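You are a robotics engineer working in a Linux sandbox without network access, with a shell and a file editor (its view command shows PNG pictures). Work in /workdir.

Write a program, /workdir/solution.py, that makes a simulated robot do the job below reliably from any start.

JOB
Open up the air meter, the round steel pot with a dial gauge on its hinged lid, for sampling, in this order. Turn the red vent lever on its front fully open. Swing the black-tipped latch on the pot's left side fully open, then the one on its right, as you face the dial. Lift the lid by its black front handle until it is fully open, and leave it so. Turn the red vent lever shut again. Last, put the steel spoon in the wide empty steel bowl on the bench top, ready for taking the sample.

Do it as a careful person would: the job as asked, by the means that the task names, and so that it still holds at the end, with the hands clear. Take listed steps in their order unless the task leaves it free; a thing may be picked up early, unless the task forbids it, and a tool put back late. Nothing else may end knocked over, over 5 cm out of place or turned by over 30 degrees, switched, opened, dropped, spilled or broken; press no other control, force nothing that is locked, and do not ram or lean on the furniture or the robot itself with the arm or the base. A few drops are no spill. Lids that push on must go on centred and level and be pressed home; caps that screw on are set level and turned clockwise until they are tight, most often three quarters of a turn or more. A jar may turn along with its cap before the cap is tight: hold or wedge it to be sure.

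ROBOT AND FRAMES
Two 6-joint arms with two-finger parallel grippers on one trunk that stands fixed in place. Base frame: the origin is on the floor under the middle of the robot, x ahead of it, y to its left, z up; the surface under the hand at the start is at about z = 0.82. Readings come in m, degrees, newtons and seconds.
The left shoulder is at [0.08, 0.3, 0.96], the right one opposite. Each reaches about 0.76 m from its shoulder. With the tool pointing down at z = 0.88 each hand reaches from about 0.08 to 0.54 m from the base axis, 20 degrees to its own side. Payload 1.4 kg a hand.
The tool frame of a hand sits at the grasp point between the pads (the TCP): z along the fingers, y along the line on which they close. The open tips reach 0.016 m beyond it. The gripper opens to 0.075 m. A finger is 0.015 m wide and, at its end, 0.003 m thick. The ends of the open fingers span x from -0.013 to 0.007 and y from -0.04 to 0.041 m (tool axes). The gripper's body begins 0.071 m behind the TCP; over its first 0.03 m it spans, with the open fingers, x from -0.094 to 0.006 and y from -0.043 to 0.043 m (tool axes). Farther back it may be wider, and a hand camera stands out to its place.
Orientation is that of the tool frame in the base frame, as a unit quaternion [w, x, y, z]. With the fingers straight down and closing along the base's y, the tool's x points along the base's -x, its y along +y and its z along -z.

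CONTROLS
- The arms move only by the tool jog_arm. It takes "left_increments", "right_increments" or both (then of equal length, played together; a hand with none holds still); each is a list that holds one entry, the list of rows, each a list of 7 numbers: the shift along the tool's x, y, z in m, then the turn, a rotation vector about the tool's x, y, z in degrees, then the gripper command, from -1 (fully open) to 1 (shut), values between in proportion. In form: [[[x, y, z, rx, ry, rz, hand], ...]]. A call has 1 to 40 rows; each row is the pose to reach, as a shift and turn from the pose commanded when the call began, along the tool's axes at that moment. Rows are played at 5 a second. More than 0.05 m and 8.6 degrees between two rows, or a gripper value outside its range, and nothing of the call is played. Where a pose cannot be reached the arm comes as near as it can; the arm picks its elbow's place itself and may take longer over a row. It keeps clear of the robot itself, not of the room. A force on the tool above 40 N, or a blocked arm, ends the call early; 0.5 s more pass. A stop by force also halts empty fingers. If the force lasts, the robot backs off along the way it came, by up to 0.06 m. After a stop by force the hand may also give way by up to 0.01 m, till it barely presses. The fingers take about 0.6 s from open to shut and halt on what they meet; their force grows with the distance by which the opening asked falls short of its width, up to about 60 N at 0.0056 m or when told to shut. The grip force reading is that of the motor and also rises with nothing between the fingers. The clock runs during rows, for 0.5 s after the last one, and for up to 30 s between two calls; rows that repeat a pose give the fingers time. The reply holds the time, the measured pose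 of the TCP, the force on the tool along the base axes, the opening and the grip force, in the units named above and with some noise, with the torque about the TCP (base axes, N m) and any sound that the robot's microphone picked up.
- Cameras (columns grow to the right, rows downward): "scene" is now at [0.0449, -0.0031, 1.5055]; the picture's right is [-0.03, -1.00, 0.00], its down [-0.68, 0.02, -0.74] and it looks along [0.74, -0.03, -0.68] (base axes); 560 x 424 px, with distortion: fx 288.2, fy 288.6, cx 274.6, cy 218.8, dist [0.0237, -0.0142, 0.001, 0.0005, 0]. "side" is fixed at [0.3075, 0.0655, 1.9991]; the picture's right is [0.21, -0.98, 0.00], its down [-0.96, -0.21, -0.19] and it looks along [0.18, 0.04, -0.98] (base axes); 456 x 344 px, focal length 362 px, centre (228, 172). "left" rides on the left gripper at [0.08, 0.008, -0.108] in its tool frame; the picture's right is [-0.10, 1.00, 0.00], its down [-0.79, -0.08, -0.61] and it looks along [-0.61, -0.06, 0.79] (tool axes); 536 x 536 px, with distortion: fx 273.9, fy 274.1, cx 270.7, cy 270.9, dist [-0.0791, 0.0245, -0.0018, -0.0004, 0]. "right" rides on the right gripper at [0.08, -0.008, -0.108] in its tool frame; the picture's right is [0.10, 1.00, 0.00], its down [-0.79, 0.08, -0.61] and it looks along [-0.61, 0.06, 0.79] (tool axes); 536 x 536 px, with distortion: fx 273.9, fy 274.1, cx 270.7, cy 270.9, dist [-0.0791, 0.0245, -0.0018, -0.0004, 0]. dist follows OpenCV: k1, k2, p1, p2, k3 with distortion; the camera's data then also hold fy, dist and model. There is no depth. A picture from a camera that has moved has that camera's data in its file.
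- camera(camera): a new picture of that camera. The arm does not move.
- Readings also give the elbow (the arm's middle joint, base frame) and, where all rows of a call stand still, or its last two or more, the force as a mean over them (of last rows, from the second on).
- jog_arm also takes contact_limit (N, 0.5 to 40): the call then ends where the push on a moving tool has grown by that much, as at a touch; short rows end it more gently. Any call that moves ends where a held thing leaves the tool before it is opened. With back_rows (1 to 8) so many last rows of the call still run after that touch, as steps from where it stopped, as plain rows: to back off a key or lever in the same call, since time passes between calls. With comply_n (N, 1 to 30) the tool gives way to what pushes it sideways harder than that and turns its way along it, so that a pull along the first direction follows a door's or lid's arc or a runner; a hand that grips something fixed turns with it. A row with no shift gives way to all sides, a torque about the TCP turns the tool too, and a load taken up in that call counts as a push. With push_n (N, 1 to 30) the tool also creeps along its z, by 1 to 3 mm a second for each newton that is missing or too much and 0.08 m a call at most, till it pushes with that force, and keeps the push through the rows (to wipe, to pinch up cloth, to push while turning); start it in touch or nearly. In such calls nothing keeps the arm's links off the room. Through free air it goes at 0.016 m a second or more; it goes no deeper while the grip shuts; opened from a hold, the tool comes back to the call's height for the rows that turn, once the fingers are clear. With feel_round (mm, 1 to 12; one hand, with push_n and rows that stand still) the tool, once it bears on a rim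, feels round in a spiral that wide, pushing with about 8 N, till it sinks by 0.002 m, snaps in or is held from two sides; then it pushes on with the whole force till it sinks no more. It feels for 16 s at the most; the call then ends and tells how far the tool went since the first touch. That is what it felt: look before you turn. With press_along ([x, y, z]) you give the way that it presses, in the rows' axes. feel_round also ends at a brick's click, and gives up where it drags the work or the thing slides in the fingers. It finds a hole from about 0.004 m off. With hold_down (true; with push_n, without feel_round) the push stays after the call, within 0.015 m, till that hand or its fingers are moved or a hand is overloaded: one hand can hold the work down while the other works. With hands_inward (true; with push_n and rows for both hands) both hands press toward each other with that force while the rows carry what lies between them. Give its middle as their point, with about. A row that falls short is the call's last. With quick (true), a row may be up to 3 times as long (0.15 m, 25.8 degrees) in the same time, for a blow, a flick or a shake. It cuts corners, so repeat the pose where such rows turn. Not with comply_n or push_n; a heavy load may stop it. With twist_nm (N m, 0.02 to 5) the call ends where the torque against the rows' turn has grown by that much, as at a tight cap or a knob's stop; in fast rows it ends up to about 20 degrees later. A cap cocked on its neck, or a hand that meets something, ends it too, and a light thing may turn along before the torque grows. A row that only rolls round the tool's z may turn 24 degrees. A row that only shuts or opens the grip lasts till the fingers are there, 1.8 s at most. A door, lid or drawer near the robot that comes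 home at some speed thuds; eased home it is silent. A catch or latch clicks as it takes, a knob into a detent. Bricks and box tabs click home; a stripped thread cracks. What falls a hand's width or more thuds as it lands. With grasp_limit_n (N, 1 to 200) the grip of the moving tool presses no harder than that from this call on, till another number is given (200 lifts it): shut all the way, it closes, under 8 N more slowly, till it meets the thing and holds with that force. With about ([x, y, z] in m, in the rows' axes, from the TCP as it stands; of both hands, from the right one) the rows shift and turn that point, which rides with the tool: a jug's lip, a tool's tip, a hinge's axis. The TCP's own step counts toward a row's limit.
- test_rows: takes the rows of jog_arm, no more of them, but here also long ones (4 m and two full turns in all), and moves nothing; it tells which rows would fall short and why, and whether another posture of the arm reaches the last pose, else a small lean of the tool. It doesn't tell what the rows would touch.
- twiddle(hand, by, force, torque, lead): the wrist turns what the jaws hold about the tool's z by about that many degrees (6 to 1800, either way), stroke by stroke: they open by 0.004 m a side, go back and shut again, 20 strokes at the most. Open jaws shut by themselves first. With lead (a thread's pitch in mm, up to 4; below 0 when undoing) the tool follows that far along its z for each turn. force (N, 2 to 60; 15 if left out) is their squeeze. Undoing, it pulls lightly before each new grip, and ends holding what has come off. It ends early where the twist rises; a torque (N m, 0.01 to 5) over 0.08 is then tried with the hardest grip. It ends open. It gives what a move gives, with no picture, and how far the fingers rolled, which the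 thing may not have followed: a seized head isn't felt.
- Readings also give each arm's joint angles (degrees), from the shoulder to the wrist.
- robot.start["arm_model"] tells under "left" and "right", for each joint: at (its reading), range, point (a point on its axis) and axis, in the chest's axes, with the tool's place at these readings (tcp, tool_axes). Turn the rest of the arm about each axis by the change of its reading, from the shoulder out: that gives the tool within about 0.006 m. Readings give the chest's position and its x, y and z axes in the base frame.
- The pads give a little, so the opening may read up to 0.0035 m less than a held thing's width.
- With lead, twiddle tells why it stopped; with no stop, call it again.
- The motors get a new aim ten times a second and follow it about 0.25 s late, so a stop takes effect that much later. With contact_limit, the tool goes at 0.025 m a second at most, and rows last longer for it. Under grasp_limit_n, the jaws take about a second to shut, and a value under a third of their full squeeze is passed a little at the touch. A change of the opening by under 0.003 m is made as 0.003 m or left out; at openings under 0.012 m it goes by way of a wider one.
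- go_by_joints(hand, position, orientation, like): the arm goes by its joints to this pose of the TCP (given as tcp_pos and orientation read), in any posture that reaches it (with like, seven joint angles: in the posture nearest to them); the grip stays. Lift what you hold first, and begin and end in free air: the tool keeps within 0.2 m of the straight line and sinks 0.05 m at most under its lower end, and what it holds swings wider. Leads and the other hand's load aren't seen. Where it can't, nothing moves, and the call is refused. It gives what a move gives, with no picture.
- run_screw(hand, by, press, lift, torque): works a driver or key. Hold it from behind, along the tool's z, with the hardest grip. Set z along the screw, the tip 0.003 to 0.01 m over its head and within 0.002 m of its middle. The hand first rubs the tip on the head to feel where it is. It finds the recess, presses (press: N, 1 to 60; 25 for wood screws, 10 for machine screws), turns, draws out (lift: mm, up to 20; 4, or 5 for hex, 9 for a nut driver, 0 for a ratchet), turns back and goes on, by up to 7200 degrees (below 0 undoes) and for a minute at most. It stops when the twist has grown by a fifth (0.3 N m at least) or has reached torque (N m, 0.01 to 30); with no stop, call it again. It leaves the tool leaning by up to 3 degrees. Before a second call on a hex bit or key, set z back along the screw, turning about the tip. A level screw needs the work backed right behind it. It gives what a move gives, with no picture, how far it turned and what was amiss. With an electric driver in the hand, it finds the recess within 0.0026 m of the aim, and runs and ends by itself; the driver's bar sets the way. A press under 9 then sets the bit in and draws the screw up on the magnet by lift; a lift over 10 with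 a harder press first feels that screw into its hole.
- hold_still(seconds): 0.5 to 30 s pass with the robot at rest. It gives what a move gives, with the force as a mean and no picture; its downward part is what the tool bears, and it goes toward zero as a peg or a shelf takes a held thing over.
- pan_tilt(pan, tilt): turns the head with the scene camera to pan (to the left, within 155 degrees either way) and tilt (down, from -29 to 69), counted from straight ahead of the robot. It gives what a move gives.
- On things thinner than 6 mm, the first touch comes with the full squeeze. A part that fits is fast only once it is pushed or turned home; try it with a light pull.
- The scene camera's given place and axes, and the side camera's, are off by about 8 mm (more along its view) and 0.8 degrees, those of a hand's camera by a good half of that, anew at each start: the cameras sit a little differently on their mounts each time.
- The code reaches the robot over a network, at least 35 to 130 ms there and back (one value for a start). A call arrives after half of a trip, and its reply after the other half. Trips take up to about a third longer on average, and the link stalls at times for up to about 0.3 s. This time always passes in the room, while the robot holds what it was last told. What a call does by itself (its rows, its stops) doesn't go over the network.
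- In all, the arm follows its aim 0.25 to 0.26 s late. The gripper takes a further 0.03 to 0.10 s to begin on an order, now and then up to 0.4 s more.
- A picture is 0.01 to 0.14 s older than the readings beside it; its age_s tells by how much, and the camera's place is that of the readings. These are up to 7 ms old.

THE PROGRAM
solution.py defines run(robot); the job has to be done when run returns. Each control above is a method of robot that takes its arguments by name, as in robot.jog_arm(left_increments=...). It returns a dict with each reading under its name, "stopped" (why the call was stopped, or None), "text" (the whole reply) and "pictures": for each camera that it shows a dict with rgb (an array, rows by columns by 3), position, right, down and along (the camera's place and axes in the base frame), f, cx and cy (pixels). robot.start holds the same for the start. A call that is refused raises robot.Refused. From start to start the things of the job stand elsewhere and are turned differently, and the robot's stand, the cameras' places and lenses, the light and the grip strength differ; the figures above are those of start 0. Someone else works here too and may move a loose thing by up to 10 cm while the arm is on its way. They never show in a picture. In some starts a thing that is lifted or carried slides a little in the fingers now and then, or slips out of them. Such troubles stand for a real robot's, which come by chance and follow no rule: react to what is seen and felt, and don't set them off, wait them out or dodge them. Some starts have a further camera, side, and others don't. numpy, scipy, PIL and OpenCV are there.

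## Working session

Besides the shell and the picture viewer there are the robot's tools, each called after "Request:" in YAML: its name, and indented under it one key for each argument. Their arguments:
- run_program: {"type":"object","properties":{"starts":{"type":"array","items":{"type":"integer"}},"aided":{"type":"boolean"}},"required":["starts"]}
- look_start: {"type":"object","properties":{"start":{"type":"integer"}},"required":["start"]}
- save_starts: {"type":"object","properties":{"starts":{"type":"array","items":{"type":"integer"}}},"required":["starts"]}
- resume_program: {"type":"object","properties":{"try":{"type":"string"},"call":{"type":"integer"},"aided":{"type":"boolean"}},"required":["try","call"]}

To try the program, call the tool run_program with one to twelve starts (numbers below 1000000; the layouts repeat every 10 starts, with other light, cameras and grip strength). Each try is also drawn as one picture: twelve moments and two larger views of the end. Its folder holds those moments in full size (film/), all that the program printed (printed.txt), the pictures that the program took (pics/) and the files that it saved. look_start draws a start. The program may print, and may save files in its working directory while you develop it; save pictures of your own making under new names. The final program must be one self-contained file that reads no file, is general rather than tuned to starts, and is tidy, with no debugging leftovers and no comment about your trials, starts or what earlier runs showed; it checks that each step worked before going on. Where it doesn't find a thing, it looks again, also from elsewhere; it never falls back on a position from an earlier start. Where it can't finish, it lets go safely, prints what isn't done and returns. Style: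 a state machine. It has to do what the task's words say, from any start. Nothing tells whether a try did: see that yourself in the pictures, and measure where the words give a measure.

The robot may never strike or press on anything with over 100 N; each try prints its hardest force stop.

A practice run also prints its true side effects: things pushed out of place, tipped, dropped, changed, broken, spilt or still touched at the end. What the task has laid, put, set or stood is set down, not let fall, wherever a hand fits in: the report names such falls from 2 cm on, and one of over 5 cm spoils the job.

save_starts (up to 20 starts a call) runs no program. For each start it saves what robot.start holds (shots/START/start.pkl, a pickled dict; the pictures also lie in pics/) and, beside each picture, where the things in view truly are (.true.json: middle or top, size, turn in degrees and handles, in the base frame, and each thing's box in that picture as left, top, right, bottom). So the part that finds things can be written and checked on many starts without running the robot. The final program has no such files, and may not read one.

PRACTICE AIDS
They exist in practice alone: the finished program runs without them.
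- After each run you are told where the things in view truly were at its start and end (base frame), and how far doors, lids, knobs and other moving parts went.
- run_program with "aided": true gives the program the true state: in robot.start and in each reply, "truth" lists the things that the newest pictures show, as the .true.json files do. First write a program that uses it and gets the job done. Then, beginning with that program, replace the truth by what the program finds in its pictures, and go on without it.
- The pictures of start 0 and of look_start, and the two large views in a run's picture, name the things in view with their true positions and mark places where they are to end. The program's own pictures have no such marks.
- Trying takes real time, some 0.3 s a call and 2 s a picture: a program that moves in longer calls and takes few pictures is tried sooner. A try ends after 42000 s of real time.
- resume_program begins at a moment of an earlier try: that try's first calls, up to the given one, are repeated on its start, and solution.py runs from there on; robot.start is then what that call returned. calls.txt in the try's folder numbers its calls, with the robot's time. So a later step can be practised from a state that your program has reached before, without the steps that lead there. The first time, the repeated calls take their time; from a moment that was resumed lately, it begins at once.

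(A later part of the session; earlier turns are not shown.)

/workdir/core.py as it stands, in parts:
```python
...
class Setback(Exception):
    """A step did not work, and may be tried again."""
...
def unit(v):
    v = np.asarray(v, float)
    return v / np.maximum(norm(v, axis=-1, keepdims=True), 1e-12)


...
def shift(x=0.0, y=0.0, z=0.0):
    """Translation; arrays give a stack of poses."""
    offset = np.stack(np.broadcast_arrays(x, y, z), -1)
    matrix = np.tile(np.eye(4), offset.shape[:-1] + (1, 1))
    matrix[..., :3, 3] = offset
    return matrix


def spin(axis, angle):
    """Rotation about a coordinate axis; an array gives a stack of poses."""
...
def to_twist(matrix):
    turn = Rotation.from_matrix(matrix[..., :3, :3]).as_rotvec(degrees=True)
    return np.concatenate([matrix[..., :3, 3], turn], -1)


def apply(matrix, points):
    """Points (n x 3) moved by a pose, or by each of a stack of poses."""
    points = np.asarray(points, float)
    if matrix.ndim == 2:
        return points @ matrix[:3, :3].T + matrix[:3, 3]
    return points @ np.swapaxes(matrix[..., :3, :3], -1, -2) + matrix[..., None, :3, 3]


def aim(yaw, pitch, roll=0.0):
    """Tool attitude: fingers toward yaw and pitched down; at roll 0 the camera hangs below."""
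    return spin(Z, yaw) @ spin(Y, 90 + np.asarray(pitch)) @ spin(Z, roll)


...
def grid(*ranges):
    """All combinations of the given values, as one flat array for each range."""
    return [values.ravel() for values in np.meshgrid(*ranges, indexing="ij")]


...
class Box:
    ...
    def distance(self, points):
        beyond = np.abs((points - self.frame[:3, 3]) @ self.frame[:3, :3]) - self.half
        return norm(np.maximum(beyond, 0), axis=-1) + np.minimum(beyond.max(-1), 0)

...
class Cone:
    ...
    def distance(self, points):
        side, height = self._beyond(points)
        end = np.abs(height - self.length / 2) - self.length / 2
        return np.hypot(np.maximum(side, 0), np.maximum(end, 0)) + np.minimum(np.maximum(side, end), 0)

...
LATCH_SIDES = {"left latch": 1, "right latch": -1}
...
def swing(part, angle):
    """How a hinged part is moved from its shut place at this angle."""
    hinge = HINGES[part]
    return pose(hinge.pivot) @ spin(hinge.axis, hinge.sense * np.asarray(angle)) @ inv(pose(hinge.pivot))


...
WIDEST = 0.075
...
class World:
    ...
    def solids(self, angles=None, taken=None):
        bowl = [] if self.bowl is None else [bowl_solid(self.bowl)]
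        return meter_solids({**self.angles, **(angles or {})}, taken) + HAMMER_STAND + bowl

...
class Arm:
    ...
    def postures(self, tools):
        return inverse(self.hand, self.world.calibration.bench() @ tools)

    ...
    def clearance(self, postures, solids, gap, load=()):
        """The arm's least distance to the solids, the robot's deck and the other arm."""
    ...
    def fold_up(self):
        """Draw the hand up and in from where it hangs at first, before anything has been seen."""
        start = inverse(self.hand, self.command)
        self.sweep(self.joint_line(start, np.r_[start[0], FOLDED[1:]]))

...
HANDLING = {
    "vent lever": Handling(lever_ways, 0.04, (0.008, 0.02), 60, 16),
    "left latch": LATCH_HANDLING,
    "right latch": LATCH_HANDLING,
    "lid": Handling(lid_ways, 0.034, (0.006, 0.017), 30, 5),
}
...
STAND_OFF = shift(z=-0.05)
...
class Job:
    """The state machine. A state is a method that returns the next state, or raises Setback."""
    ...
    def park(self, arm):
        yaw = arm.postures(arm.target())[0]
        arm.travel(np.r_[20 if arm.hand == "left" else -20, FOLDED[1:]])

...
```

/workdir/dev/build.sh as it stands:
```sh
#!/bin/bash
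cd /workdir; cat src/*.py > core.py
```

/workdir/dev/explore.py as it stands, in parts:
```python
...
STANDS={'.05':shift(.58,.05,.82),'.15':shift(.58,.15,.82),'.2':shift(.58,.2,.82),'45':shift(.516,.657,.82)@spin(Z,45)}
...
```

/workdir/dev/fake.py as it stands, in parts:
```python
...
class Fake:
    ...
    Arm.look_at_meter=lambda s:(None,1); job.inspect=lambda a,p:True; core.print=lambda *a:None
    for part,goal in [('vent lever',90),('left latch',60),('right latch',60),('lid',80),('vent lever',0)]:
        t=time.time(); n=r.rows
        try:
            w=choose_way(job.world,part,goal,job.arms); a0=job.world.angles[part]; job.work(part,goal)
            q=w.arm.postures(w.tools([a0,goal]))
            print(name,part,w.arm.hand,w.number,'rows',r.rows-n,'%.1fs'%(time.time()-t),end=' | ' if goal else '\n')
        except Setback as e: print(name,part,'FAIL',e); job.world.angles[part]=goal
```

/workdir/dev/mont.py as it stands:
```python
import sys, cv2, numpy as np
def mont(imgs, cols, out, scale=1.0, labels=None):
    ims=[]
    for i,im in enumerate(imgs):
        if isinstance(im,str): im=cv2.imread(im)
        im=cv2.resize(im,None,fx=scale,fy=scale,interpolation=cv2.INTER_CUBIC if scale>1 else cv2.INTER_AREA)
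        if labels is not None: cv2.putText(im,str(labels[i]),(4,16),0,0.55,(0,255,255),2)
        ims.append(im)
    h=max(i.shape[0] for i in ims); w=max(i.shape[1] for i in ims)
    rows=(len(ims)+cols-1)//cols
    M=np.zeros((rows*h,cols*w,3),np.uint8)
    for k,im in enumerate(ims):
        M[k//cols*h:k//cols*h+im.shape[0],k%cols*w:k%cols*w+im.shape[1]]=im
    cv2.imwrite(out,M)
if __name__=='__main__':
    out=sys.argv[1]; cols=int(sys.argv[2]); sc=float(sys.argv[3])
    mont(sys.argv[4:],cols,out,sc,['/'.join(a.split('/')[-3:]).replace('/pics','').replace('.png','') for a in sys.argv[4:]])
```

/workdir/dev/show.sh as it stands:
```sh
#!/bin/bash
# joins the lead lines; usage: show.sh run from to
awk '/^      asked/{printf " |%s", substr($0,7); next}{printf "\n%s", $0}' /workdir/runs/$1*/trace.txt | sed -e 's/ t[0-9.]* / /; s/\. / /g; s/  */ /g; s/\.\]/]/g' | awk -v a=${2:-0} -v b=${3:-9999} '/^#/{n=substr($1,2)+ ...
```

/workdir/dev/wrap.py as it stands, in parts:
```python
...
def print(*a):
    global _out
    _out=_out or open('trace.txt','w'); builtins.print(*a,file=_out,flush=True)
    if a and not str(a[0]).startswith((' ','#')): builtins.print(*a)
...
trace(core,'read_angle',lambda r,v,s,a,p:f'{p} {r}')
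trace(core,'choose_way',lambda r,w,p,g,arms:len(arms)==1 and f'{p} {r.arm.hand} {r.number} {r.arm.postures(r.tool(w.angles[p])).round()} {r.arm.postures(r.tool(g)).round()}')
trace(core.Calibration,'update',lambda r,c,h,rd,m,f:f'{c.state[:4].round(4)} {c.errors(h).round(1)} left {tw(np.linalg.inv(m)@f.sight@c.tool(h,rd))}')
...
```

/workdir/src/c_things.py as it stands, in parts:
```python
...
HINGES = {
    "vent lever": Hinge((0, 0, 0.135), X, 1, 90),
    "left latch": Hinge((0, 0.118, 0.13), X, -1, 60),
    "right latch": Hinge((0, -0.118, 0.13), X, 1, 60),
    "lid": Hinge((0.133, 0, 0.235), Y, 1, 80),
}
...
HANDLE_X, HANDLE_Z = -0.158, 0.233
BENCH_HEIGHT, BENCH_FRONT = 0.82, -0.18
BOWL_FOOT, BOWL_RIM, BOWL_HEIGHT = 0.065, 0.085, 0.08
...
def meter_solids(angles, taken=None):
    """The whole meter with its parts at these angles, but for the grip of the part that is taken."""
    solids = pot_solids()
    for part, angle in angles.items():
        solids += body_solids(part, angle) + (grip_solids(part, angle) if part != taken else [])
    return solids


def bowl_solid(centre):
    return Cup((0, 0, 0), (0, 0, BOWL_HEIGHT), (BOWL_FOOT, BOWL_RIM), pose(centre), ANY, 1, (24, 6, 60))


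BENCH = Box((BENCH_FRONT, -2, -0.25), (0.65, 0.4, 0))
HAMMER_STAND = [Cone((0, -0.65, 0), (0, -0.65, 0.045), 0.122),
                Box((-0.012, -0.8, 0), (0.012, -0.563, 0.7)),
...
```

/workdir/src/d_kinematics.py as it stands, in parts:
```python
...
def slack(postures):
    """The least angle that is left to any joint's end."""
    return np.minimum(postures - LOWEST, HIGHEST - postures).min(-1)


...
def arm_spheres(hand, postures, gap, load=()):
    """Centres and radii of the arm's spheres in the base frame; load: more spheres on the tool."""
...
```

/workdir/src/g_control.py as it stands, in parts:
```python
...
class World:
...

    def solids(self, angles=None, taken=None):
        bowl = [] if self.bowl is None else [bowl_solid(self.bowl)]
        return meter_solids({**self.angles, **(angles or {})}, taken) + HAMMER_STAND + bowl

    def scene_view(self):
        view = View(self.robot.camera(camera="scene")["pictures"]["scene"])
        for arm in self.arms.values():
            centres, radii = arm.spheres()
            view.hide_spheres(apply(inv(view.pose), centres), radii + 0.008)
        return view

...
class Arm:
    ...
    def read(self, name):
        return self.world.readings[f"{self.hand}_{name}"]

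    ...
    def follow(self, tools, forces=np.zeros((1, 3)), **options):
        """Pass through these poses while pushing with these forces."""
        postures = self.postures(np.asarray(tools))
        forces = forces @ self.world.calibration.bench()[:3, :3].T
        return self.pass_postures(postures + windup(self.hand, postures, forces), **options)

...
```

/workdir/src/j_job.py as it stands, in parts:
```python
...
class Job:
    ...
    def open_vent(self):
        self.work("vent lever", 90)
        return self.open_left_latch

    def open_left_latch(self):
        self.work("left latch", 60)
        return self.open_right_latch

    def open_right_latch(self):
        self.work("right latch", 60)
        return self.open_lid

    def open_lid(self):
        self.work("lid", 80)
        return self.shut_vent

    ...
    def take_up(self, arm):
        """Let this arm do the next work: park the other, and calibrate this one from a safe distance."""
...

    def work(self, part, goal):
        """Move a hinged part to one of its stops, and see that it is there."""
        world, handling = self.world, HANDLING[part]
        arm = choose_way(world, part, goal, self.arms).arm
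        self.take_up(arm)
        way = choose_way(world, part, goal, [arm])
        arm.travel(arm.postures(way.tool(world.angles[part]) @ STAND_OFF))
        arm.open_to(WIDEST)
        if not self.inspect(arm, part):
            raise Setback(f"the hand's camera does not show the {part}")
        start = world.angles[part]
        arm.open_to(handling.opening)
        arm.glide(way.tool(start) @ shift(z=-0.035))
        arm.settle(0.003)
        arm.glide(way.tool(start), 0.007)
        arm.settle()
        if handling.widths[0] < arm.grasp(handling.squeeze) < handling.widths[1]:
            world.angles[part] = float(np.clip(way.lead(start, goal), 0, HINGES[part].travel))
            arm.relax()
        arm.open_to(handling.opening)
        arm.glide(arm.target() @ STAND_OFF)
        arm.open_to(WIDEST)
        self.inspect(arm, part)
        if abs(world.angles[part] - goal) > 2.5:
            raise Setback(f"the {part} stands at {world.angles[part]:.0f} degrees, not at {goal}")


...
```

View /workdir/runs/006_start0/film.png

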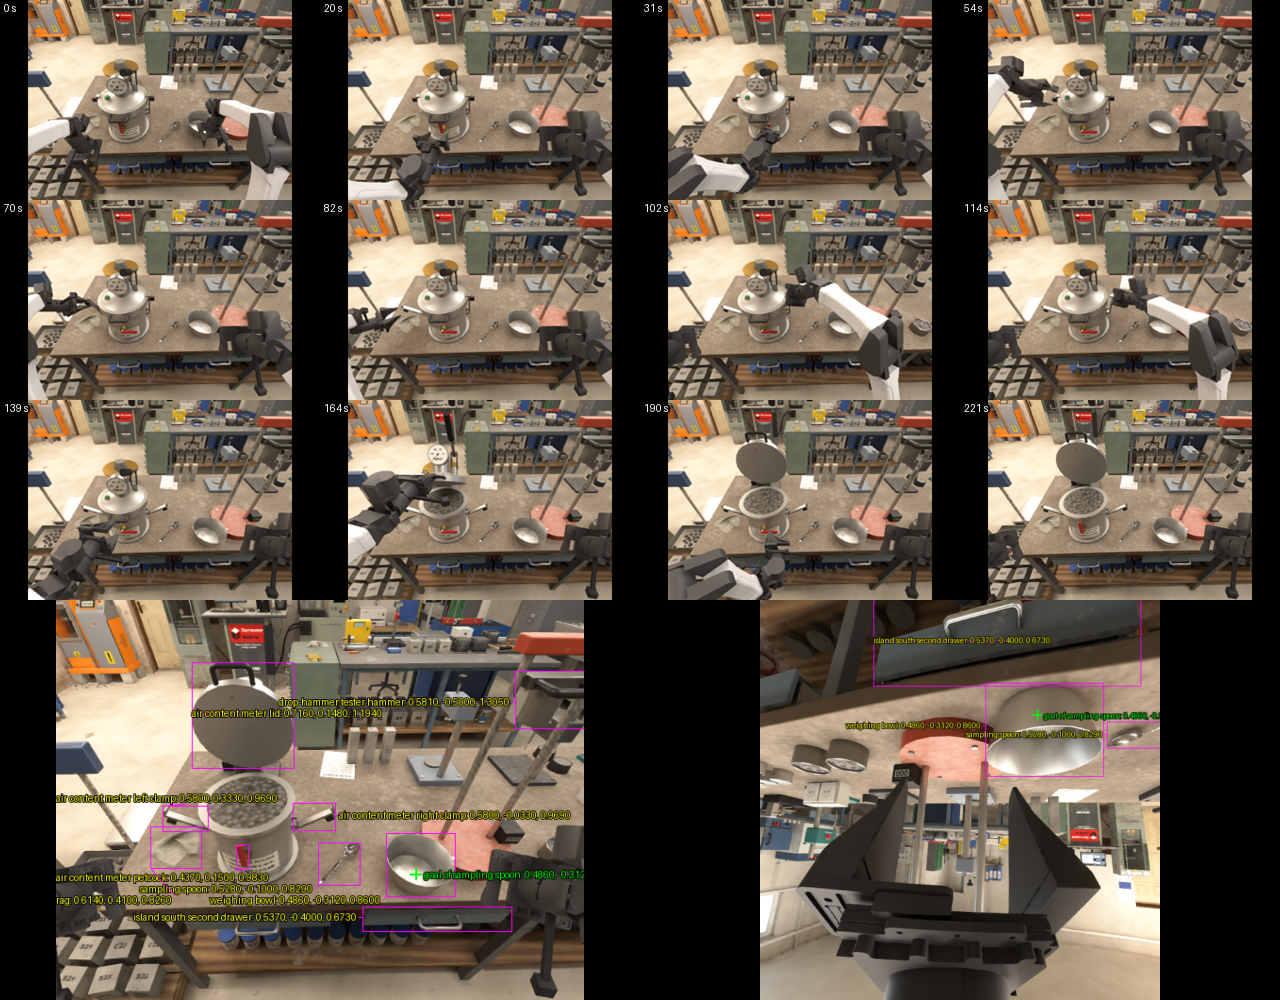

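```bash
cd /workdir/dev; cat > d1.py <<'E'
from fake import *
from explore import STANDS
SLAB=Box((-.2,-2,0),(.65,.4,.085))
for name,B in STANDS.items():
    r=Fake(3 if name=='45' else 0); job=Job(r); job.world.calibration.state[:4]=(*B[:3,3],to_twist(B)[5]); world=job.world
    for a in job.arms: a.fold_up(); job.park(a)
    world.angles['vent lever']=90
    for part,side in LATCH_SIDES.items():
      for fam,a0,a1 in (('A',0,60),('A',0,30),('B',30,60)):
        handling = HANDLING[part]
        angles = np.linspace(a0,a1, 6)[[0, 0, 1, 2, 3, 4, 5, 5]]
        gaps = [WIDEST, handling.opening] + 5 * [handling.widths[1]] + [handling.opening]
        if fam=='A':
            P=phi,psi0,dpsi,roll=grid(range(0,61,10),range(-10, 61, 5), (0,5,10), (-90, 90))
            psi=psi0[:,None]-np.outer(dpsi,angles/60)
            tools=swing(part,angles)@shift(0,side*.1505,.228)@spin(Y,phi[:,None])@aim(-side*psi,0,roll[:,None])@shift(.005,0,-.004); awk=dpsi/30+((phi-32)/35)**2
        else:
            P=phi,psi=grid(range(-10,71,10),range(-30,31,5))
            tools=swing(part,angles)@(shift(0,side*.1435,.228)@spin(Y,phi)@aim(-side*psi,0,0)@shift(.003,0,-.003))[:,None]; awk=(psi/25)**2
        tools[:, [0, -1]] = tools[:, [0, -1]] @ STAND_OFF
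        for arm in job.arms:
            q=arm.postures(tools); sp=arm.slack(q).min(1); u=np.flatnonzero(sp>0)
            if not len(u): continue
            room=np.array([arm.clearance(q[u,k], world.solids({part: a}, part), g) for k,(a,g) in enumerate(zip(angles,gaps))]).min(0)
            c,rr=arm_spheres(arm.hand,q[u],.05); over=(SLAB.distance(apply(inv(B),c))-rr).min((1,2))
            m=np.minimum(sp[u],15)/15+np.minimum(room,.006)/.006-awk[u]+np.minimum(over,.025)/.025; m[(room<0.001)|(over<0.003)]=-9
            i=m.argmax()
            if m[i]>-9: print(name,part,fam,a0,a1,arm.hand,[int(p[u[i]]) for p in P],'sl %.0f room %.1f over %.0f'%(sp[u[i]],room[i]*1000,over[i]*1000),q[u[i],1].round(),q[u[i],6].round())
E
python3 d1.py | sed 's/\. / /g; s/  */ /g'
```

```text
.05 left latch A 0 60 left [60, 5, 10, -90] sl 8 room 3.0 over 7 [ -6 32 55 63 -2 -95.] [ 14 35 89 25 -54 -110.]
.05 left latch A 0 30 left [30, 40, 0, 90] sl 21 room 5.7 over 33 [ -3 12 105 2 -37 88.] [ 8 22 121 -51 -56 49.]
.05 right latch A 0 30 left [0, 25, 10, -90] sl 3 room 3.5 over 19 [-51 56 61 -27 76 -90.] [-53 72 48 -57 68 -35.]
.05 right latch A 0 30 right [30, 40, 0, -90] sl 34 room 5.7 over 33 [ 17 16 101 -2 25 -81.] [ 7 22 121 -52 41 -49.]
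.15 left latch A 0 60 left [60, 5, 10, -90] sl 14 room 3.0 over 7 [ 7 33 54 64 -9 -84.] [ 26 47 66 51 -58 -91.]
.15 left latch A 0 30 left [20, 35, 0, 90] sl 18 room 5.8 over 32 [ 10 11 113 -11 -44 95.] [ 19 25 122 -62 -59 50.]
.15 right latch A 0 30 left [20, 5, 0, 90] sl 20 room 3.7 over 43 [-44 41 68 11 46 70.] [-49 57 53 11 60 96.]
.15 right latch A 0 30 right [30, 40, 0, -90] sl 35 room 5.7 over 33 [ 30 24 90 -1 13 -75.] [ 21 26 114 -50 28 -49.]
.2 left latch A 0 60 left [50, 0, 10, -90] sl 19 room 1.7 over 9 [ 12 23 73 44 -8 -81.] [ 30 42 76 36 -54 -99.]
.2 left latch A 0 30 left [30, 0, 0, -90] sl 15 room 4.5 over 58 [ 14 11 103 6 -12 -83.] [ 25 21 105 -3 -36 -103.]
.2 right latch A 0 30 left [30, 0, 0, 90] sl 29 room 4.5 over 58 [-38 32 73 21 32 69.] [-45 50 55 30 52 86.]
.2 right latch A 0 30 right [30, 40, 0, -90] sl 36 room 5.7 over 33 [ 35 30 81 1 8 -73.] [ 27 30 108 -48 21 -49.]
45 left latch A 0 60 left [50, 0, 10, -90] sl 11 room 1.7 over 9 [ 59 41 45 55 -9 -79.] [ 75 61 41 51 -54 -99.]
45 left latch A 0 30 left [30, 0, 0, -90] sl 15 room 4.5 over 58 [ 61 25 86 11 -13 -82.] [ 70 34 85 4 -37 -103.]
45 right latch A 0 30 left [30, 0, 0, 90] sl 19 room 4.5 over 58 [14 39 62 23 27 73.] [ 6 56 45 29 47 92.]
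```

```bash
cd /workdir/dev; sed -i "s/for fam,a0,a1 in .*/for fam,a0,a1 in (('B',30,60),('B',40,60)):/; s/; m\[(room<0.001)|(over<0.003)\]=-9//" d1.py; python3 d1.py | sed 's/\. / /g; s/  */ /g'
```

```text
.05 left latch B 30 60 left [30, 0] sl 44 room -0.1 over 40 [ -0 14 103 -0 -14 -27.] [ 10 23 116 -31 -35 -53.]
.05 left latch B 40 60 left [30, 0] sl 44 room -0.1 over 40 [ 4 15 108 -9 -22 -34.] [ 10 23 116 -31 -35 -53.]
.05 right latch B 30 60 left [-10, -10] sl 26 room -1.7 over 10 [-50 53 68 -36 37 34.] [-53 65 52 -22 39 57.]
.05 right latch B 30 60 right [30, 0] sl 47 room -0.1 over 40 [ 14 16 100 -1 2 33.] [ 4 22 118 -34 21 58.]
.05 right latch B 40 60 left [-10, -10] sl 26 room -1.7 over 12 [-51 57 63 -31 37 42.] [-53 65 52 -22 39 57.]
.05 right latch B 40 60 right [30, 0] sl 47 room -0.1 over 40 [ 10 16 107 -10 9 40.] [ 4 22 118 -34 21 58.]
.15 left latch B 30 60 left [30, 0] sl 31 room -0.1 over 40 [ 14 16 99 4 -27 -20.] [ 23 28 107 -23 -48 -47.]
.15 left latch B 40 60 left [30, 0] sl 31 room -0.1 over 40 [ 18 19 101 -3 -35 -27.] [ 23 28 107 -23 -48 -47.]
.15 right latch B 30 60 left [20, 0] sl 10 room -0.9 over 29 [-46 50 51 18 53 8.] [-50 68 36 10 66 39.]
.15 right latch B 30 60 right [30, 0] sl 51 room -0.1 over 40 [ 27 24 90 3 -10 38.] [ 18 26 112 -33 8 61.]
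.15 right latch B 40 60 left [20, 0] sl 10 room -0.9 over 29 [-48 57 44 19 57 17.] [-50 68 36 10 66 39.]
.15 right latch B 40 60 right [30, 0] sl 51 room -0.1 over 40 [24 22 99 -8 -3 45.] [ 18 26 112 -33 8 61.]
.2 left latch B 30 60 left [30, 0] sl 26 room -0.1 over 40 [ 21 20 94 7 -33 -16.] [ 29 32 99 -17 -53 -43.]
.2 left latch B 40 60 left [30, 0] sl 26 room -0.1 over 40 [ 24 23 95 2 -40 -23.] [ 29 32 99 -17 -53 -43.]
.2 right latch B 30 60 left [20, 0] sl 17 room -0.9 over 29 [-42 39 70 7 49 11.] [-47 54 64 -6 63 42.]
.2 right latch B 30 60 right [30, 0] sl 54 room -0.1 over 40 [ 32 30 81 6 -15 41.] [ 25 29 107 -32 2 63.]
.2 right latch B 40 60 left [20, 0] sl 17 room -0.9 over 29 [-44 45 67 5 54 20.] [-47 54 64 -6 63 42.]
.2 right latch B 40 60 right [30, 0] sl 54 room -0.1 over 40 [29 27 92 -6 -8 48.] [ 25 29 107 -32 2 63.]
45 left latch B 30 60 left [30, 0] sl 27 room -0.1 over 40 [ 67 34 73 14 -34 -15.] [ 74 45 77 -7 -53 -43.]
45 left latch B 40 60 left [30, 0] sl 27 room -0.1 over 40 [ 70 37 73 10 -41 -23.] [ 74 45 77 -7 -53 -43.]
45 right latch B 30 60 left [20, 0] sl 23 room -0.9 over 29 [ 9 46 60 8 43 15.] [ 4 60 54 -6 57 46.]
45 right latch B 40 60 left [20, 0] sl 23 room -0.9 over 29 [ 7 51 57 6 48 24.] [ 4 60 54 -6 57 46.]
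```

```bash
cd /workdir; cat > src/h_plans.py <<'E'
# ---------------------------------------------------------------- ways to work a hinged part
# Each of these functions gives the tool's poses (a row for each way, a column for each of the
# part's angles) and how awkward each way is.

def lever_ways(part, angles):
    """Hold the lever by its edges, below the lid's handle."""
    yaw, pitch = grid(range(-25, 26, 5), range(-15, 11, 5))
    grips = shift(-0.146, 0, 0.178) @ aim(yaw, pitch)
    return swing(part, angles) @ grips[:, None], (yaw / 30) ** 2 + (pitch / 30) ** 2


def shut_latch_ways(part, angles):
    """Pinch the black tip from above and below, while no finger fits behind the latch."""
    side = LATCH_SIDES[part]
    pitch, yaw, roll = grid(range(0, 61, 5), range(-5, 46, 5), (-90, 90))
    grips = shift(0, side * 0.1495, 0.228) @ spin(Y, pitch) @ aim(-side * yaw, 0, roll) @ shift(0.005, 0, -0.004)
    return swing(part, angles) @ grips[:, None], np.minimum(pitch / 20, 0.2 + ((pitch - 30) / 35) ** 2)


def loose_latch_ways(part, angles):
    """Hold the latch's end with one finger behind it and one on the black tip."""
    side = LATCH_SIDES[part]
    pitch, yaw = grid(range(0, 61, 5), range(-15, 16, 5))
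    grips = shift(0, side * 0.1435, 0.228) @ spin(Y, pitch) @ aim(yaw, 0) @ shift(0.004, 0, -0.002)
    return swing(part, angles) @ grips[:, None], (yaw / 15) ** 2 + ((pitch - 25) / 60) ** 2


def lid_ways(part, angles):
    """Hold the handle's round bar from above and below; it rolls between the pads as the lid rises."""
    yaw, shut_pitch, open_pitch, roll = grid(range(-30, 31, 10), (0, 10), range(-30, 11, 5), (-90, 90))
    pitch = shut_pitch[:, None] + np.outer(open_pitch - shut_pitch, angles / HINGES[part].travel)
    bar = swing(part, angles) @ shift(HANDLE_X, 0, HANDLE_Z) @ spin(Y, pitch - angles)
    return bar @ aim(yaw, 0, roll)[:, None] @ shift(0.006), (yaw / 30) ** 2 + (shut_pitch - open_pitch) / 100


# opening: of the fingers as they come; widths: at which they may halt; stride: degrees in one move.
Handling = namedtuple("Handling", "ways opening widths squeeze stride")
LEVER = Handling(lever_ways, 0.04, (0.008, 0.021), 60, 18)
SHUT_LATCH = Handling(shut_latch_ways, 0.05, (0.015, 0.032), 60, 10)
LOOSE_LATCH = Handling(loose_latch_ways, 0.056, (0.022, 0.042), 40, 12)
LID = Handling(lid_ways, 0.034, (0.006, 0.017), 30, 5)
HARDEST_PULL = 32
STAND_OFF = shift(z=-0.05)


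class Way(namedtuple("Way", "arm part handling number")):
    """One way for an arm to hold a hinged part."""

    def tools(self, angles):
        return self.handling.ways(self.part, np.asarray(angles, float))[0][self.number]

    def tool(self, angle):
        return self.tools([angle])[0]

    def lead(self, start, goal):
        """Draw the held part along its arc, pulling harder while it lags. Gives the angle that is felt."""
        travel, stride = HINGES[self.part].travel, self.handling.stride
        sense = 1 if goal > 0 else -1
        overrun = 7 if goal in (0, travel) else 0
        hold = inv(self.tool(start)) @ self.arm.tool()
        scale = np.arange(-10, travel + 10, 0.25)
        asked, felt, pull = start, start, 0.0
        for _ in range(50):
            ahead = felt + sense * min(stride, max(sense * (goal - felt), 0) + 0.35 * stride)
            harder = pull + 3 * (sense * (asked - felt) / stride - 0.1)
            angles, pulls = np.linspace((asked, pull), (ahead, harder), 4)[1:].T
            tools = self.tools(angles) @ hold
            along = unit((self.tools(angles + 0.1 * sense) @ hold - tools)[:, :3, 3])
            unhindered = self.arm.follow(tools, pulls[:, None] * along)
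            before, asked, pull = felt, ahead, harder
            felt = scale[norm((self.tools(scale) @ hold - self.arm.tool())[:, :3, 3], axis=1).argmin()]
            print(f"      asked {asked:.1f} felt {felt:.1f} pull {pull:.1f} off {to_twist(inv(self.tool(felt) @ hold) @ self.arm.tool()) * (1000, 1000, 1000, 1, 1, 1) // 1}")  # DEBUG
            at_stop = overrun and sense * (goal - felt) < 0.3 * stride and sense * (felt - before) < 0.08 * stride
            slipped = self.arm.read("finger_gap") < self.handling.widths[0]
            if at_stop or sense * (felt - goal) > overrun or slipped or pull > HARDEST_PULL or not unhindered:
                break
        return float(np.clip(felt, 0, travel))


def choose_way(world, part, handling, goal, arms):
    """The way with the most room, in the joints and around the arm, to move a part to the goal angle."""
    angles = np.linspace(world.angles[part], goal, 6)[[0, 0, 1, 2, 3, 4, 5, 5]]
    gaps = [WIDEST, handling.opening] + 5 * [handling.widths[1]] + [WIDEST]
    tools, awkward = handling.ways(part, angles)
    tools[:, [0, -1]] = tools[:, [0, -1]] @ STAND_OFF
    best_merit, best = -np.inf, None
    for arm in arms:
        postures = arm.postures(tools)
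        spare = arm.slack(postures).min(1)
        usable = np.flatnonzero(spare > 0)
        if not len(usable):
            continue
        room = np.min([arm.clearance(postures[usable, k], meter_solids({**world.angles, part: angle}, part), gap)
                       for k, (angle, gap) in enumerate(zip(angles, gaps))], axis=0)
        around = arm.clearance(postures[usable], world.surroundings(), WIDEST).min(1)
        merit = (np.minimum(spare[usable] / 18, 1) + np.minimum(room / 0.006, 1) + np.minimum(around / 0.025, 1)
                 - awkward[usable] - np.abs(postures[usable, :, 4]).max(1) / 150)
        merit[np.minimum(room, around) < 0.001] = -np.inf
        if merit.max() > best_merit:
            best_merit, best = merit.max(), Way(arm, part, handling, usable[merit.argmax()])
    if best is None:
        raise Setback(f"no arm can work the {part}")
    return best


E
python3 - <<'E'
p='/workdir/src/g_control.py'; s=open(p).read()
a=s.index('    def solids(self'); b=s.index('    def scene_view')
s=s[:a]+'''    def surroundings(self):
        return HAMMER_STAND + [LOOSE_THINGS if self.bowl is None else bowl_solid(self.bowl)]

    def solids(self):
        return meter_solids(self.angles) + self.surroundings()

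'''+s[b:]
open(p,'w').write(s)
p='/workdir/src/c_things.py'; s=open(p).read()
s=s.replace('''HAMMER_STAND = [''','''LOOSE_THINGS = Box((BENCH_FRONT - 0.02, -2, 0), (0.65, 0.4, BOWL_HEIGHT + 0.005))  # wherever they may be
HAMMER_STAND = [''')
open(p,'w').write(s)
p='/workdir/src/j_job.py'; s=open(p).read()
s=s.replace('self.work("vent lever", ','self.work("vent lever", LEVER, ').replace('self.work("lid", 80)','self.work("lid", LID, 80)')
s=s.replace('self.work("left latch", 60)','self.open_latch("left latch")').replace('self.work("right latch", 60)','self.open_latch("right latch")')
s=s.replace('''    def work(self, part, goal):
        """Move a hinged part to one of its stops, and see that it is there."""
        world, handling = self.world, HANDLING[part]
        arm = choose_way(world, part, goal, self.arms).arm
        self.take_up(arm)
        way = choose_way(world, part, goal, [arm])
''','''    def open_latch(self, part):
        if self.world.angles[part] < 22:
            self.work(part, SHUT_LATCH, 28, accepted=(22, 60))
        self.work(part, LOOSE_LATCH, 60)

    def work(self, part, handling, goal, accepted=None):
        """Move a hinged part to the goal angle, and see that it is there."""
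        world = self.world
        least, most = accepted or (goal - 2.5, goal + 2.5)
        arm = choose_way(world, part, handling, goal, self.arms).arm
        self.take_up(arm)
        way = choose_way(world, part, handling, goal, [arm])
''')
s=s.replace("float(np.clip(way.lead(start, goal), 0, HINGES[part].travel))","way.lead(start, goal)")
s=s.replace("if abs(world.angles[part] - goal) > 2.5:","if not least <= world.angles[part] <= most:")
open(p,'w').write(s)
p='/workdir/dev/wrap.py'; s=open(p).read()
s=s.replace("lambda r,w,p,g,arms:","lambda r,w,p,hd,g,arms:")
open(p,'w').write(s)
p='/workdir/dev/fake.py'; s=open(p).read()
s=s.replace("for part,goal in [('vent lever',90),('left latch',60),('right latch',60),('lid',80),('vent lever',0)]:","for part,hd,goal in [('vent lever',LEVER,90),('left latch',SHUT_LATCH,28),('left latch',LOOSE_LATCH,60),('right latch',SHUT_LATCH,28),('right latch',LOOSE_LATCH,60),('lid',LID,80),('vent lever',LEVER,0)]:")
s=s.replace("w=choose_way(job.world,part,goal,job.arms); a0=job.world.angles[part]; job.work(part,goal)","r.width=np.mean(hd.widths); w=choose_way(job.world,part,hd,goal,job.arms); a0=job.world.angles[part]; job.work(part,hd,goal,(-9,99)); job.world.angles[part]=22 if goal==28 else goal")
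s=s.replace("print(name,part,w.arm.hand,w.number,'rows',r.rows-n,","print(name,part[:3],w.arm.hand[0],w.number,r.rows-n,")
open(p,'w').write(s)
E
cd /workdir; dev/build.sh; python3 dev/fake.py
```

```text
.05 ven l 21 70 0.4s | .05 lef l 127 62 0.8s | .05 lef l 57 56 0.4s | .05 rig r 126 75 0.7s | .05 rig r 61 56 0.4s | .05 lid l 74 131 0.8s | .05 ven l 15 73 0.3s
.15 ven l 20 63 0.3s | .15 lef l 105 68 1.0s | .15 lef l 57 59 0.4s | .15 rig r 126 75 0.7s | .15 rig r 61 57 0.5s | .15 lid l 98 128 1.1s | .15 ven l 16 73 0.3s
.2 ven l 21 61 0.2s | .2 lef l 156 67 1.0s | .2 lef l 57 57 0.4s | .2 rig r 126 74 0.7s | .2 rig r 61 57 0.5s | .2 lid l 136 125 1.1s | .2 ven l 11 73 0.3s
45 ven l 14 67 0.3s | 45 lef l 156 69 0.9s | 45 lef l 57 57 0.3s | 45 rig l 135 79 0.6s | 45 right latch FAIL no arm can work the right latch
45 lid l 110 121 0.8s | 45 ven l 15 73 0.2s
-45 ven r 14 71 0.3s | -45 lef r 134 68 0.7s | -45 left latch FAIL no arm can work the left latch
-45 rig r 157 71 0.8s | -45 rig r 61 57 0.3s | -45 lid r 111 107 0.8s | -45 ven r 15 70 0.2s
-.1 ven r 20 66 0.5s | -.1 lef l 127 75 0.8s | -.1 lef l 57 57 0.4s | -.1 rig r 148 74 0.9s | -.1 rig r 61 57 0.4s | -.1 lid r 169 119 1.0s | -.1 ven l 14 98 0.4s
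.3 ven l 14 63 0.3s | .3 lef l 134 77 0.9s | .3 lef l 57 57 0.3s | .3 rig r 126 78 0.7s | .3 right latch FAIL no arm can work the right latch
.3 lid l 134 127 1.1s | .3 ven l 10 73 0.2s
0 ven l 14 67 0.4s | 0 lef l 127 64 1.0s | 0 lef l 57 58 0.4s | 0 rig r 126 75 0.9s | 0 rig r 61 57 0.4s | 0 lid l 76 134 1.0s | 0 ven l 15 71 0.3s
```

```bash
cd /workdir/dev; cat > d2.py <<'E'
from util import *
L=pickle.load(open('../runs/003_start0/log.pkl','rb'))
ims=[]
for i in (13,14,15):
    im=L[i][2]['pictures'][L[i][0]]['rgb'][:,:,::-1].copy(); print(i,L[i][:2],L[i][2]['pictures'][L[i][0]]['position'],L[i][2]['pictures'][L[i][0]]['along']); ims.append(im[:330])
mont(ims,3,'../tmp/m.png',1.0)
E
python3 d2.py
```

```text
13 ('right', '') [ 0.385 -0.143  1.066] [ 0.729  0.331 -0.599]
14 ('right', '') [ 0.35  -0.295  1.103] [ 0.837  0.056 -0.545]
15 ('right', '') [ 0.194 -0.419  1.119] [ 0.795 -0.592 -0.13 ]
```

View /workdir/tmp/m.png

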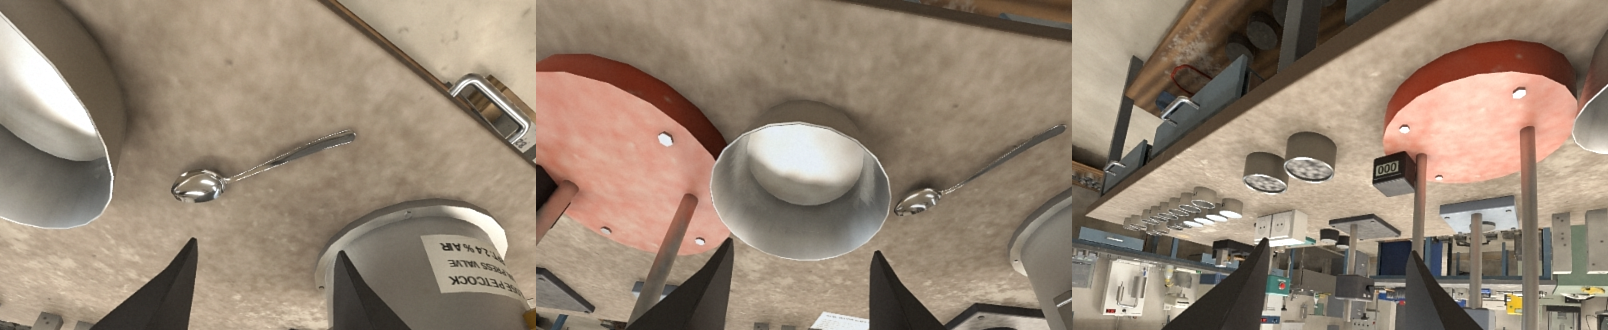

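```bash
cd /workdir/dev; cat > d1.py <<'E'
from fake import *
from explore import STANDS
B=STANDS['45']; r=Fake(3); job=Job(r); job.world.calibration.state[:4]=(*B[:3,3],to_twist(B)[5]); world=job.world
for a in job.arms: a.fold_up()
world.angles['vent lever']=90; arm=job.arms[0]; part='right latch'; handling=LOOSE_LATCH
P=grid(range(0, 61, 5), range(-15, 16, 5))
for a0 in (22,26,30):
    angles = np.linspace(a0,60, 6)[[0, 0, 1, 2, 3, 4, 5, 5]]
    gaps = [WIDEST, handling.opening] + 5 * [handling.widths[1]] + [WIDEST]
    tools, awk = handling.ways(part, angles); tools[:, [0, -1]] = tools[:, [0, -1]] @ STAND_OFF
    q=arm.postures(tools); sp=arm.slack(q).min(1)
    room=np.array([arm.clearance(q[:,k], meter_solids({**world.angles,part: a}, part), g) for k,(a,g) in enumerate(zip(angles,gaps))]).T
    around = arm.clearance(q, world.surroundings(), WIDEST).min(1)
    for i in np.argsort(-np.minimum(room.min(1),around)-(sp>0))[:3]: print(a0,[int(p[i]) for p in P],sp[i].round(),(room[i]*1000).round(1),(around[i]*1000).round())
E
python3 d1.py
```

```text
22 [25, 15] 9.0 [19.8  1.   0.7  0.7  0.7  0.7  0.7 29.5] 6.0
22 [0, 0] 37.0 [14.3  0.7  0.  -0.   0.   0.   0.  32.3] 5.0
22 [25, 10] 11.0 [18.   0.5 -0.1 -0.1 -0.1 -0.1 -0.1 27.3] 16.0
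26 [25, 15] 9.0 [23.1  1.   0.7  0.7  0.7  0.7  0.7 29.5] 6.0
26 [0, 0] 37.0 [17.1  0.7  0.   0.  -0.   0.   0.  32.3] 5.0
26 [25, 10] 11.0 [21.1  0.5 -0.1 -0.1 -0.1 -0.1 -0.1 27.3] 16.0
30 [25, 15] 9.0 [26.7  1.   0.7  0.7  0.7  0.7  0.7 29.5] 6.0
30 [0, 0] 37.0 [20.   0.7  0.  -0.   0.   0.   0.  32.3] 5.0
30 [25, 10] 11.0 [24.6  0.5 -0.1 -0.1 -0.1 -0.1 -0.1 27.3] 16.0
```

```bash
cd /workdir; sed -i 's/grips = shift(0, side \* 0.1435, 0.228) @/grips = shift(0, side * 0.138, 0.233) @/; s/LOOSE_LATCH = .*/LOOSE_LATCH = Handling(loose_latch_ways, 0.066, (0.022, 0.054), 30, 12)/' src/h_plans.py; dev/build.sh; python3 dev/fake.py | cut -c1-220
```

```text
.05 ven l 21 70 0.4s | .05 lef l 127 62 1.0s | .05 lef l 24 55 0.4s | .05 rig r 126 73 0.8s | .05 rig r 31 56 0.4s | .05 lid l 74 129 0.9s | .05 ven l 15 73 0.3s
.15 ven l 20 63 0.4s | .15 lef l 105 68 1.1s | .15 lef l 67 63 0.5s | .15 rig r 126 69 0.7s | .15 rig r 58 58 0.5s | .15 lid l 98 125 1.1s | .15 ven l 16 73 0.3s
.2 ven l 21 61 0.2s | .2 lef l 156 67 1.1s | .2 lef l 67 57 0.4s | .2 rig r 126 68 0.7s | .2 rig r 59 56 0.5s | .2 lid l 136 123 1.1s | .2 ven l 11 72 0.3s
45 ven l 14 67 0.3s | 45 lef l 156 69 1.0s | 45 lef l 60 57 0.3s | 45 rig l 135 75 0.7s | 45 rig l 31 56 0.2s | 45 lid l 110 123 0.9s | 45 ven l 15 72 0.3s
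-45 ven r 14 71 0.3s | -45 lef r 134 68 0.7s | -45 lef r 31 56 0.2s | -45 rig r 157 80 0.9s | -45 rig r 58 57 0.4s | -45 lid r 111 109 0.9s | -45 ven r 15 70 0.2s
-.1 ven r 20 66 0.6s | -.1 lef l 127 75 0.9s | -.1 lef l 53 57 0.5s | -.1 rig r 148 70 0.9s | -.1 rig r 65 58 0.5s | -.1 lid r 169 117 0.9s | -.1 ven l 14 98 0.4s
.3 ven l 14 63 0.4s | .3 lef l 134 77 0.9s | .3 lef l 53 57 0.3s | .3 rig r 126 76 0.8s | .3 rig r 24 57 0.4s | .3 lid l 134 125 1.1s | .3 ven l 10 73 0.3s
0 ven l 14 67 0.4s | 0 lef l 127 64 1.0s | 0 lef l 24 56 0.4s | 0 rig r 126 73 1.0s | 0 rig r 24 55 0.4s | 0 lid l 76 132 1.0s | 0 ven l 15 71 0.3s
```

Request:
run_program:
  starts: [3]
  aided: true

```text
start 3: the program ran to its end; ended at 84 s after 56 calls; force stops 0; side effects: none; picture: runs/007_start3/film.png
truly, at the start (base frame, m): air content meter petcock middle [0.415, 0.557, 0.983], turned to 0.0 degrees (shut 0.0, open 90.0); air content meter left clamp middle [0.422, 0.752, 1.016], turned to 0.0 degrees (shut 0.0, open 60.0); air content meter right clamp middle [0.611, 0.563, 1.016], turned to 0.0 degrees (shut 0.0, open 60.0); air content meter lid middle [0.515, 0.654, 1.082], turned to -0.0 degrees (shut 0.0, open 80.0); sampling spoon middle [0.614, 0.497, 0.829], turned -139.0 degrees; weighing bowl middle [0.765, 0.277, 0.86], turned -45.0 degrees; rag middle [0.356, 0.865, 0.826], its own corners [[0.316, 0.896, 0.821], [0.304, 0.795, 0.821], [0.383, 0.785, 0.821], [0.445, 0.907, 0.821]], 68% lying open; air content meter main valve button middle [0.442, 0.675, 1.095], slid to -0.0 (shut 0.0, open 0.004); island south first drawer middle [0.486, 0.627, 0.673], slid to 0.0 (shut 0.0, open 0.26)
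truly, at the end (base frame, m): air content meter petcock middle [0.435, 0.537, 0.955], turned to 90.0 degrees (shut 0.0, open 90.0); air content meter left clamp middle [0.398, 0.776, 0.997], turned to 32.9 degrees (shut 0.0, open 60.0); air content meter right clamp middle [0.611, 0.563, 1.016], turned to 0.0 degrees (shut 0.0, open 60.0); air content meter lid middle [0.515, 0.654, 1.082], turned to -0.0 degrees (shut 0.0, open 80.0); sampling spoon middle [0.614, 0.497, 0.829], turned -139.0 degrees; weighing bowl middle [0.765, 0.277, 0.86], turned -45.0 degrees; air content meter main valve button middle [0.442, 0.675, 1.095], slid to -0.0 (shut 0.0, open 0.004); rag middle [0.356, 0.865, 0.826], its own corners [[0.316, 0.896, 0.821], [0.304, 0.795, 0.821], [0.383, 0.785, 0.821], [0.445, 0.907, 0.821]], 68% lying open; air content meter pump lever middle [0.501, 0.558, 1.249], turned to -28.0 degrees (shut -28.0, open 0.0); flow table plate middle [0.721, 0.976, 1.027], slid to -0.0 (shut 0.0, open 0.012); island south first drawer middle [0.486, 0.627, 0.673], slid to 0.0 (shut 0.0, open 0.26)
truly, parts that move: air content meter petcock turns from 0 (shut) to 90 (open) degrees: 0 at the start, 0 to 90 on the way, 90 at the end; air content meter left clamp turns from 0 (shut) to 60 (open) degrees: 0 at the start, 0 to 32.9 on the way, 32.9 at the end; air content meter right clamp turns from 0 (shut) to 60 (open) degrees: 0 at the start, 0 to 0 on the way, 0 at the end; air content meter lid turns from 0 (shut) to 80 (open) degrees: -0 at the start, -0 to -0 on the way, -0 at the end; air content meter main valve button slides from 0 (shut) to 4 (open) mm: -0 at the start, -0 to -0 on the way, -0 at the end; island south first drawer slides from 0 (shut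) to 260 (open) mm: 0 at the start, 0 to 0 on the way, 0 at the end; air content meter pump lever turns from -28 (shut) to 0 (open) degrees: -28 at the start, -28 to -28 on the way, -28 at the end; air content meter gauge needle turns from 0 (shut) to 270 (open) degrees: -0 at the start, -0 to -0 on the way, -0 at the end
open_left_latch: the hand's camera does not show the left latch
open_left_latch: the hand's camera does not show the left latch
open_left_latch: the hand's camera does not show the left latch
open_left_latch: the hand's camera does not show the left latch
```

```bash
cd /workdir; dev/show.sh 007 28 52 | grep -v -E '^#[0-9]+ (open_to|settle|glide)|update' | cut -c1-150; python3 dev/mont.py tmp/m.png 3 1 $(ls runs/007_start3/pics/*left.png | sed -n '5,7p')
```

```text
#28 view T 90.0 0.0 0.0 -0.0 
 refind_meter 0.73 [-0.1 1.4 0.3] [ 0.3 -0.1 -0.4] (0.4s)
 read_angle vent lever 90.0 (0.2s)
 choose_way left latch left 156 [ 61 27 78 21 -12 -81] [ 71 35 77 17 -36 -98] (0.2s)
#29 travel l p[-46 143 260] e[-2 -1 1] r[0 0 0] F[-5 -3 -2] gap75.0/0 T 90.0 0.0 0.0 -0.0 
#30 view T 90.0 0.0 0.0 -0.0 
 refind_meter 0.66 [-1 -0.5 0.1] [-1 -0.7 0.1] (0.4s)
 read_angle left latch 0.0 (0.2s)
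#37 grasp l p[-2 145 230] e[-2 1 3] r[0 -0 -0] F[1 1 2] gap29.4/51 T 90.0 0.0 0.0 -0.0 
#38 lead l p[-3 150 230] e[-4 -9 8] r[5 -1 -3] F[-3 -2 2] gap29.4/51 T 90.0 1.0 0.0 -0.0 |asked 10.0 felt 3.0 pull -0.3 off [-1 -1 -2 1 4 0]
#39 lead l p[-3 153 229] e[-3 -21 17] r[6 -3 -7] F[-2 -3 2] gap29.4/51 T 90.0 1.8 0.0 -0.0 |asked 13.0 felt 4.8 pull 1.5 off [-1 -1 -2 1 5 1]
#40 lead l p[-3 156 228] e[-2 -33 26] r[5 -5 -9] F[-12 -7 1] gap29.4/51 T 90.0 2.6 0.0 -0.0 |asked 14.8 felt 6.5 pull 3.7 off [-1 -1 -2 2 5 1]
#41 lead l p[-3 161 226] e[0 -42 36] r[4 -7 -11] F[-15 -9 1] gap29.4/51 T 90.0 4.9 0.0 -0.0 |asked 16.5 felt 9.2 pull 5.8 off [-1 -2 -2 2 5 2]
#42 lead l p[-2 183 212] e[3 -33 36] r[-3 -5 -7] F[-8 -5 2] gap29.4/50 T 90.0 20.0 0.0 -0.0 |asked 19.2 felt 23.5 pull 7.7 off [-1 -2 -2 0 -3 2]
#43 lead l p[-2 199 197] e[1 -20 34] r[-1 -4 -4] F[-1 -2 5] gap29.4/51 T 90.0 32.6 0.0 -0.0 |asked 31.5 felt 35.5 pull 6.1 off [-1 -2 -2 0 -4 2]
#44 relax l p[-3 196 199] e[-1 -3 2] r[-0 -0 -1] F[7 4 2] gap29.4/51 T 90.0 32.9 0.0 -0.0 
#48 view T 90.0 32.9 0.0 -0.0 
 refind_meter 0.59 [-4.4 -1.9 3.6] [0.8 0.3 1.4] (0.4s)
 read_angle left latch 35.5 (0.2s)
 choose_way left latch left 60 [ 68 47 45 43 -35 -12] [ 74 54 49 30 -55 -28] (0.1s)
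#49 travel l p[-44 210 232] e[-2 2 3] r[0 -0 0] F[-10 -6 -5] gap75.0/0 T 90.0 32.9 0.0 -0.0 
#50 view T 90.0 32.9 0.0 -0.0 
 refind_meter 0.47 [-7.4 0.4 3.4] [0.6 0.4 0.5] (0.4s)
open_left_latch: the hand's camera does not show the left latch
 choose_way left latch left 60 [ 68 47 45 43 -35 -12] [ 74 54 49 30 -55 -28] (0.1s)
#51 travel l p[-44 210 232] e[-2 2 3] r[0 -0 0] F[-5 -3 -2] gap75.0/0 T 90.0 32.9 0.0 -0.0 
#52 view T 90.0 32.9 0.0 -0.0 
 refind_meter 0.44 [-7.3 0.3 3.6] [0.5 0.3 0.4] (0.4s)
open_left_latch: the hand's camera does not show the left latch
 choose_way left latch left 60 [ 68 47 45 43 -35 -12] [ 74 54 49 30 -55 -28] (0.1s)
```

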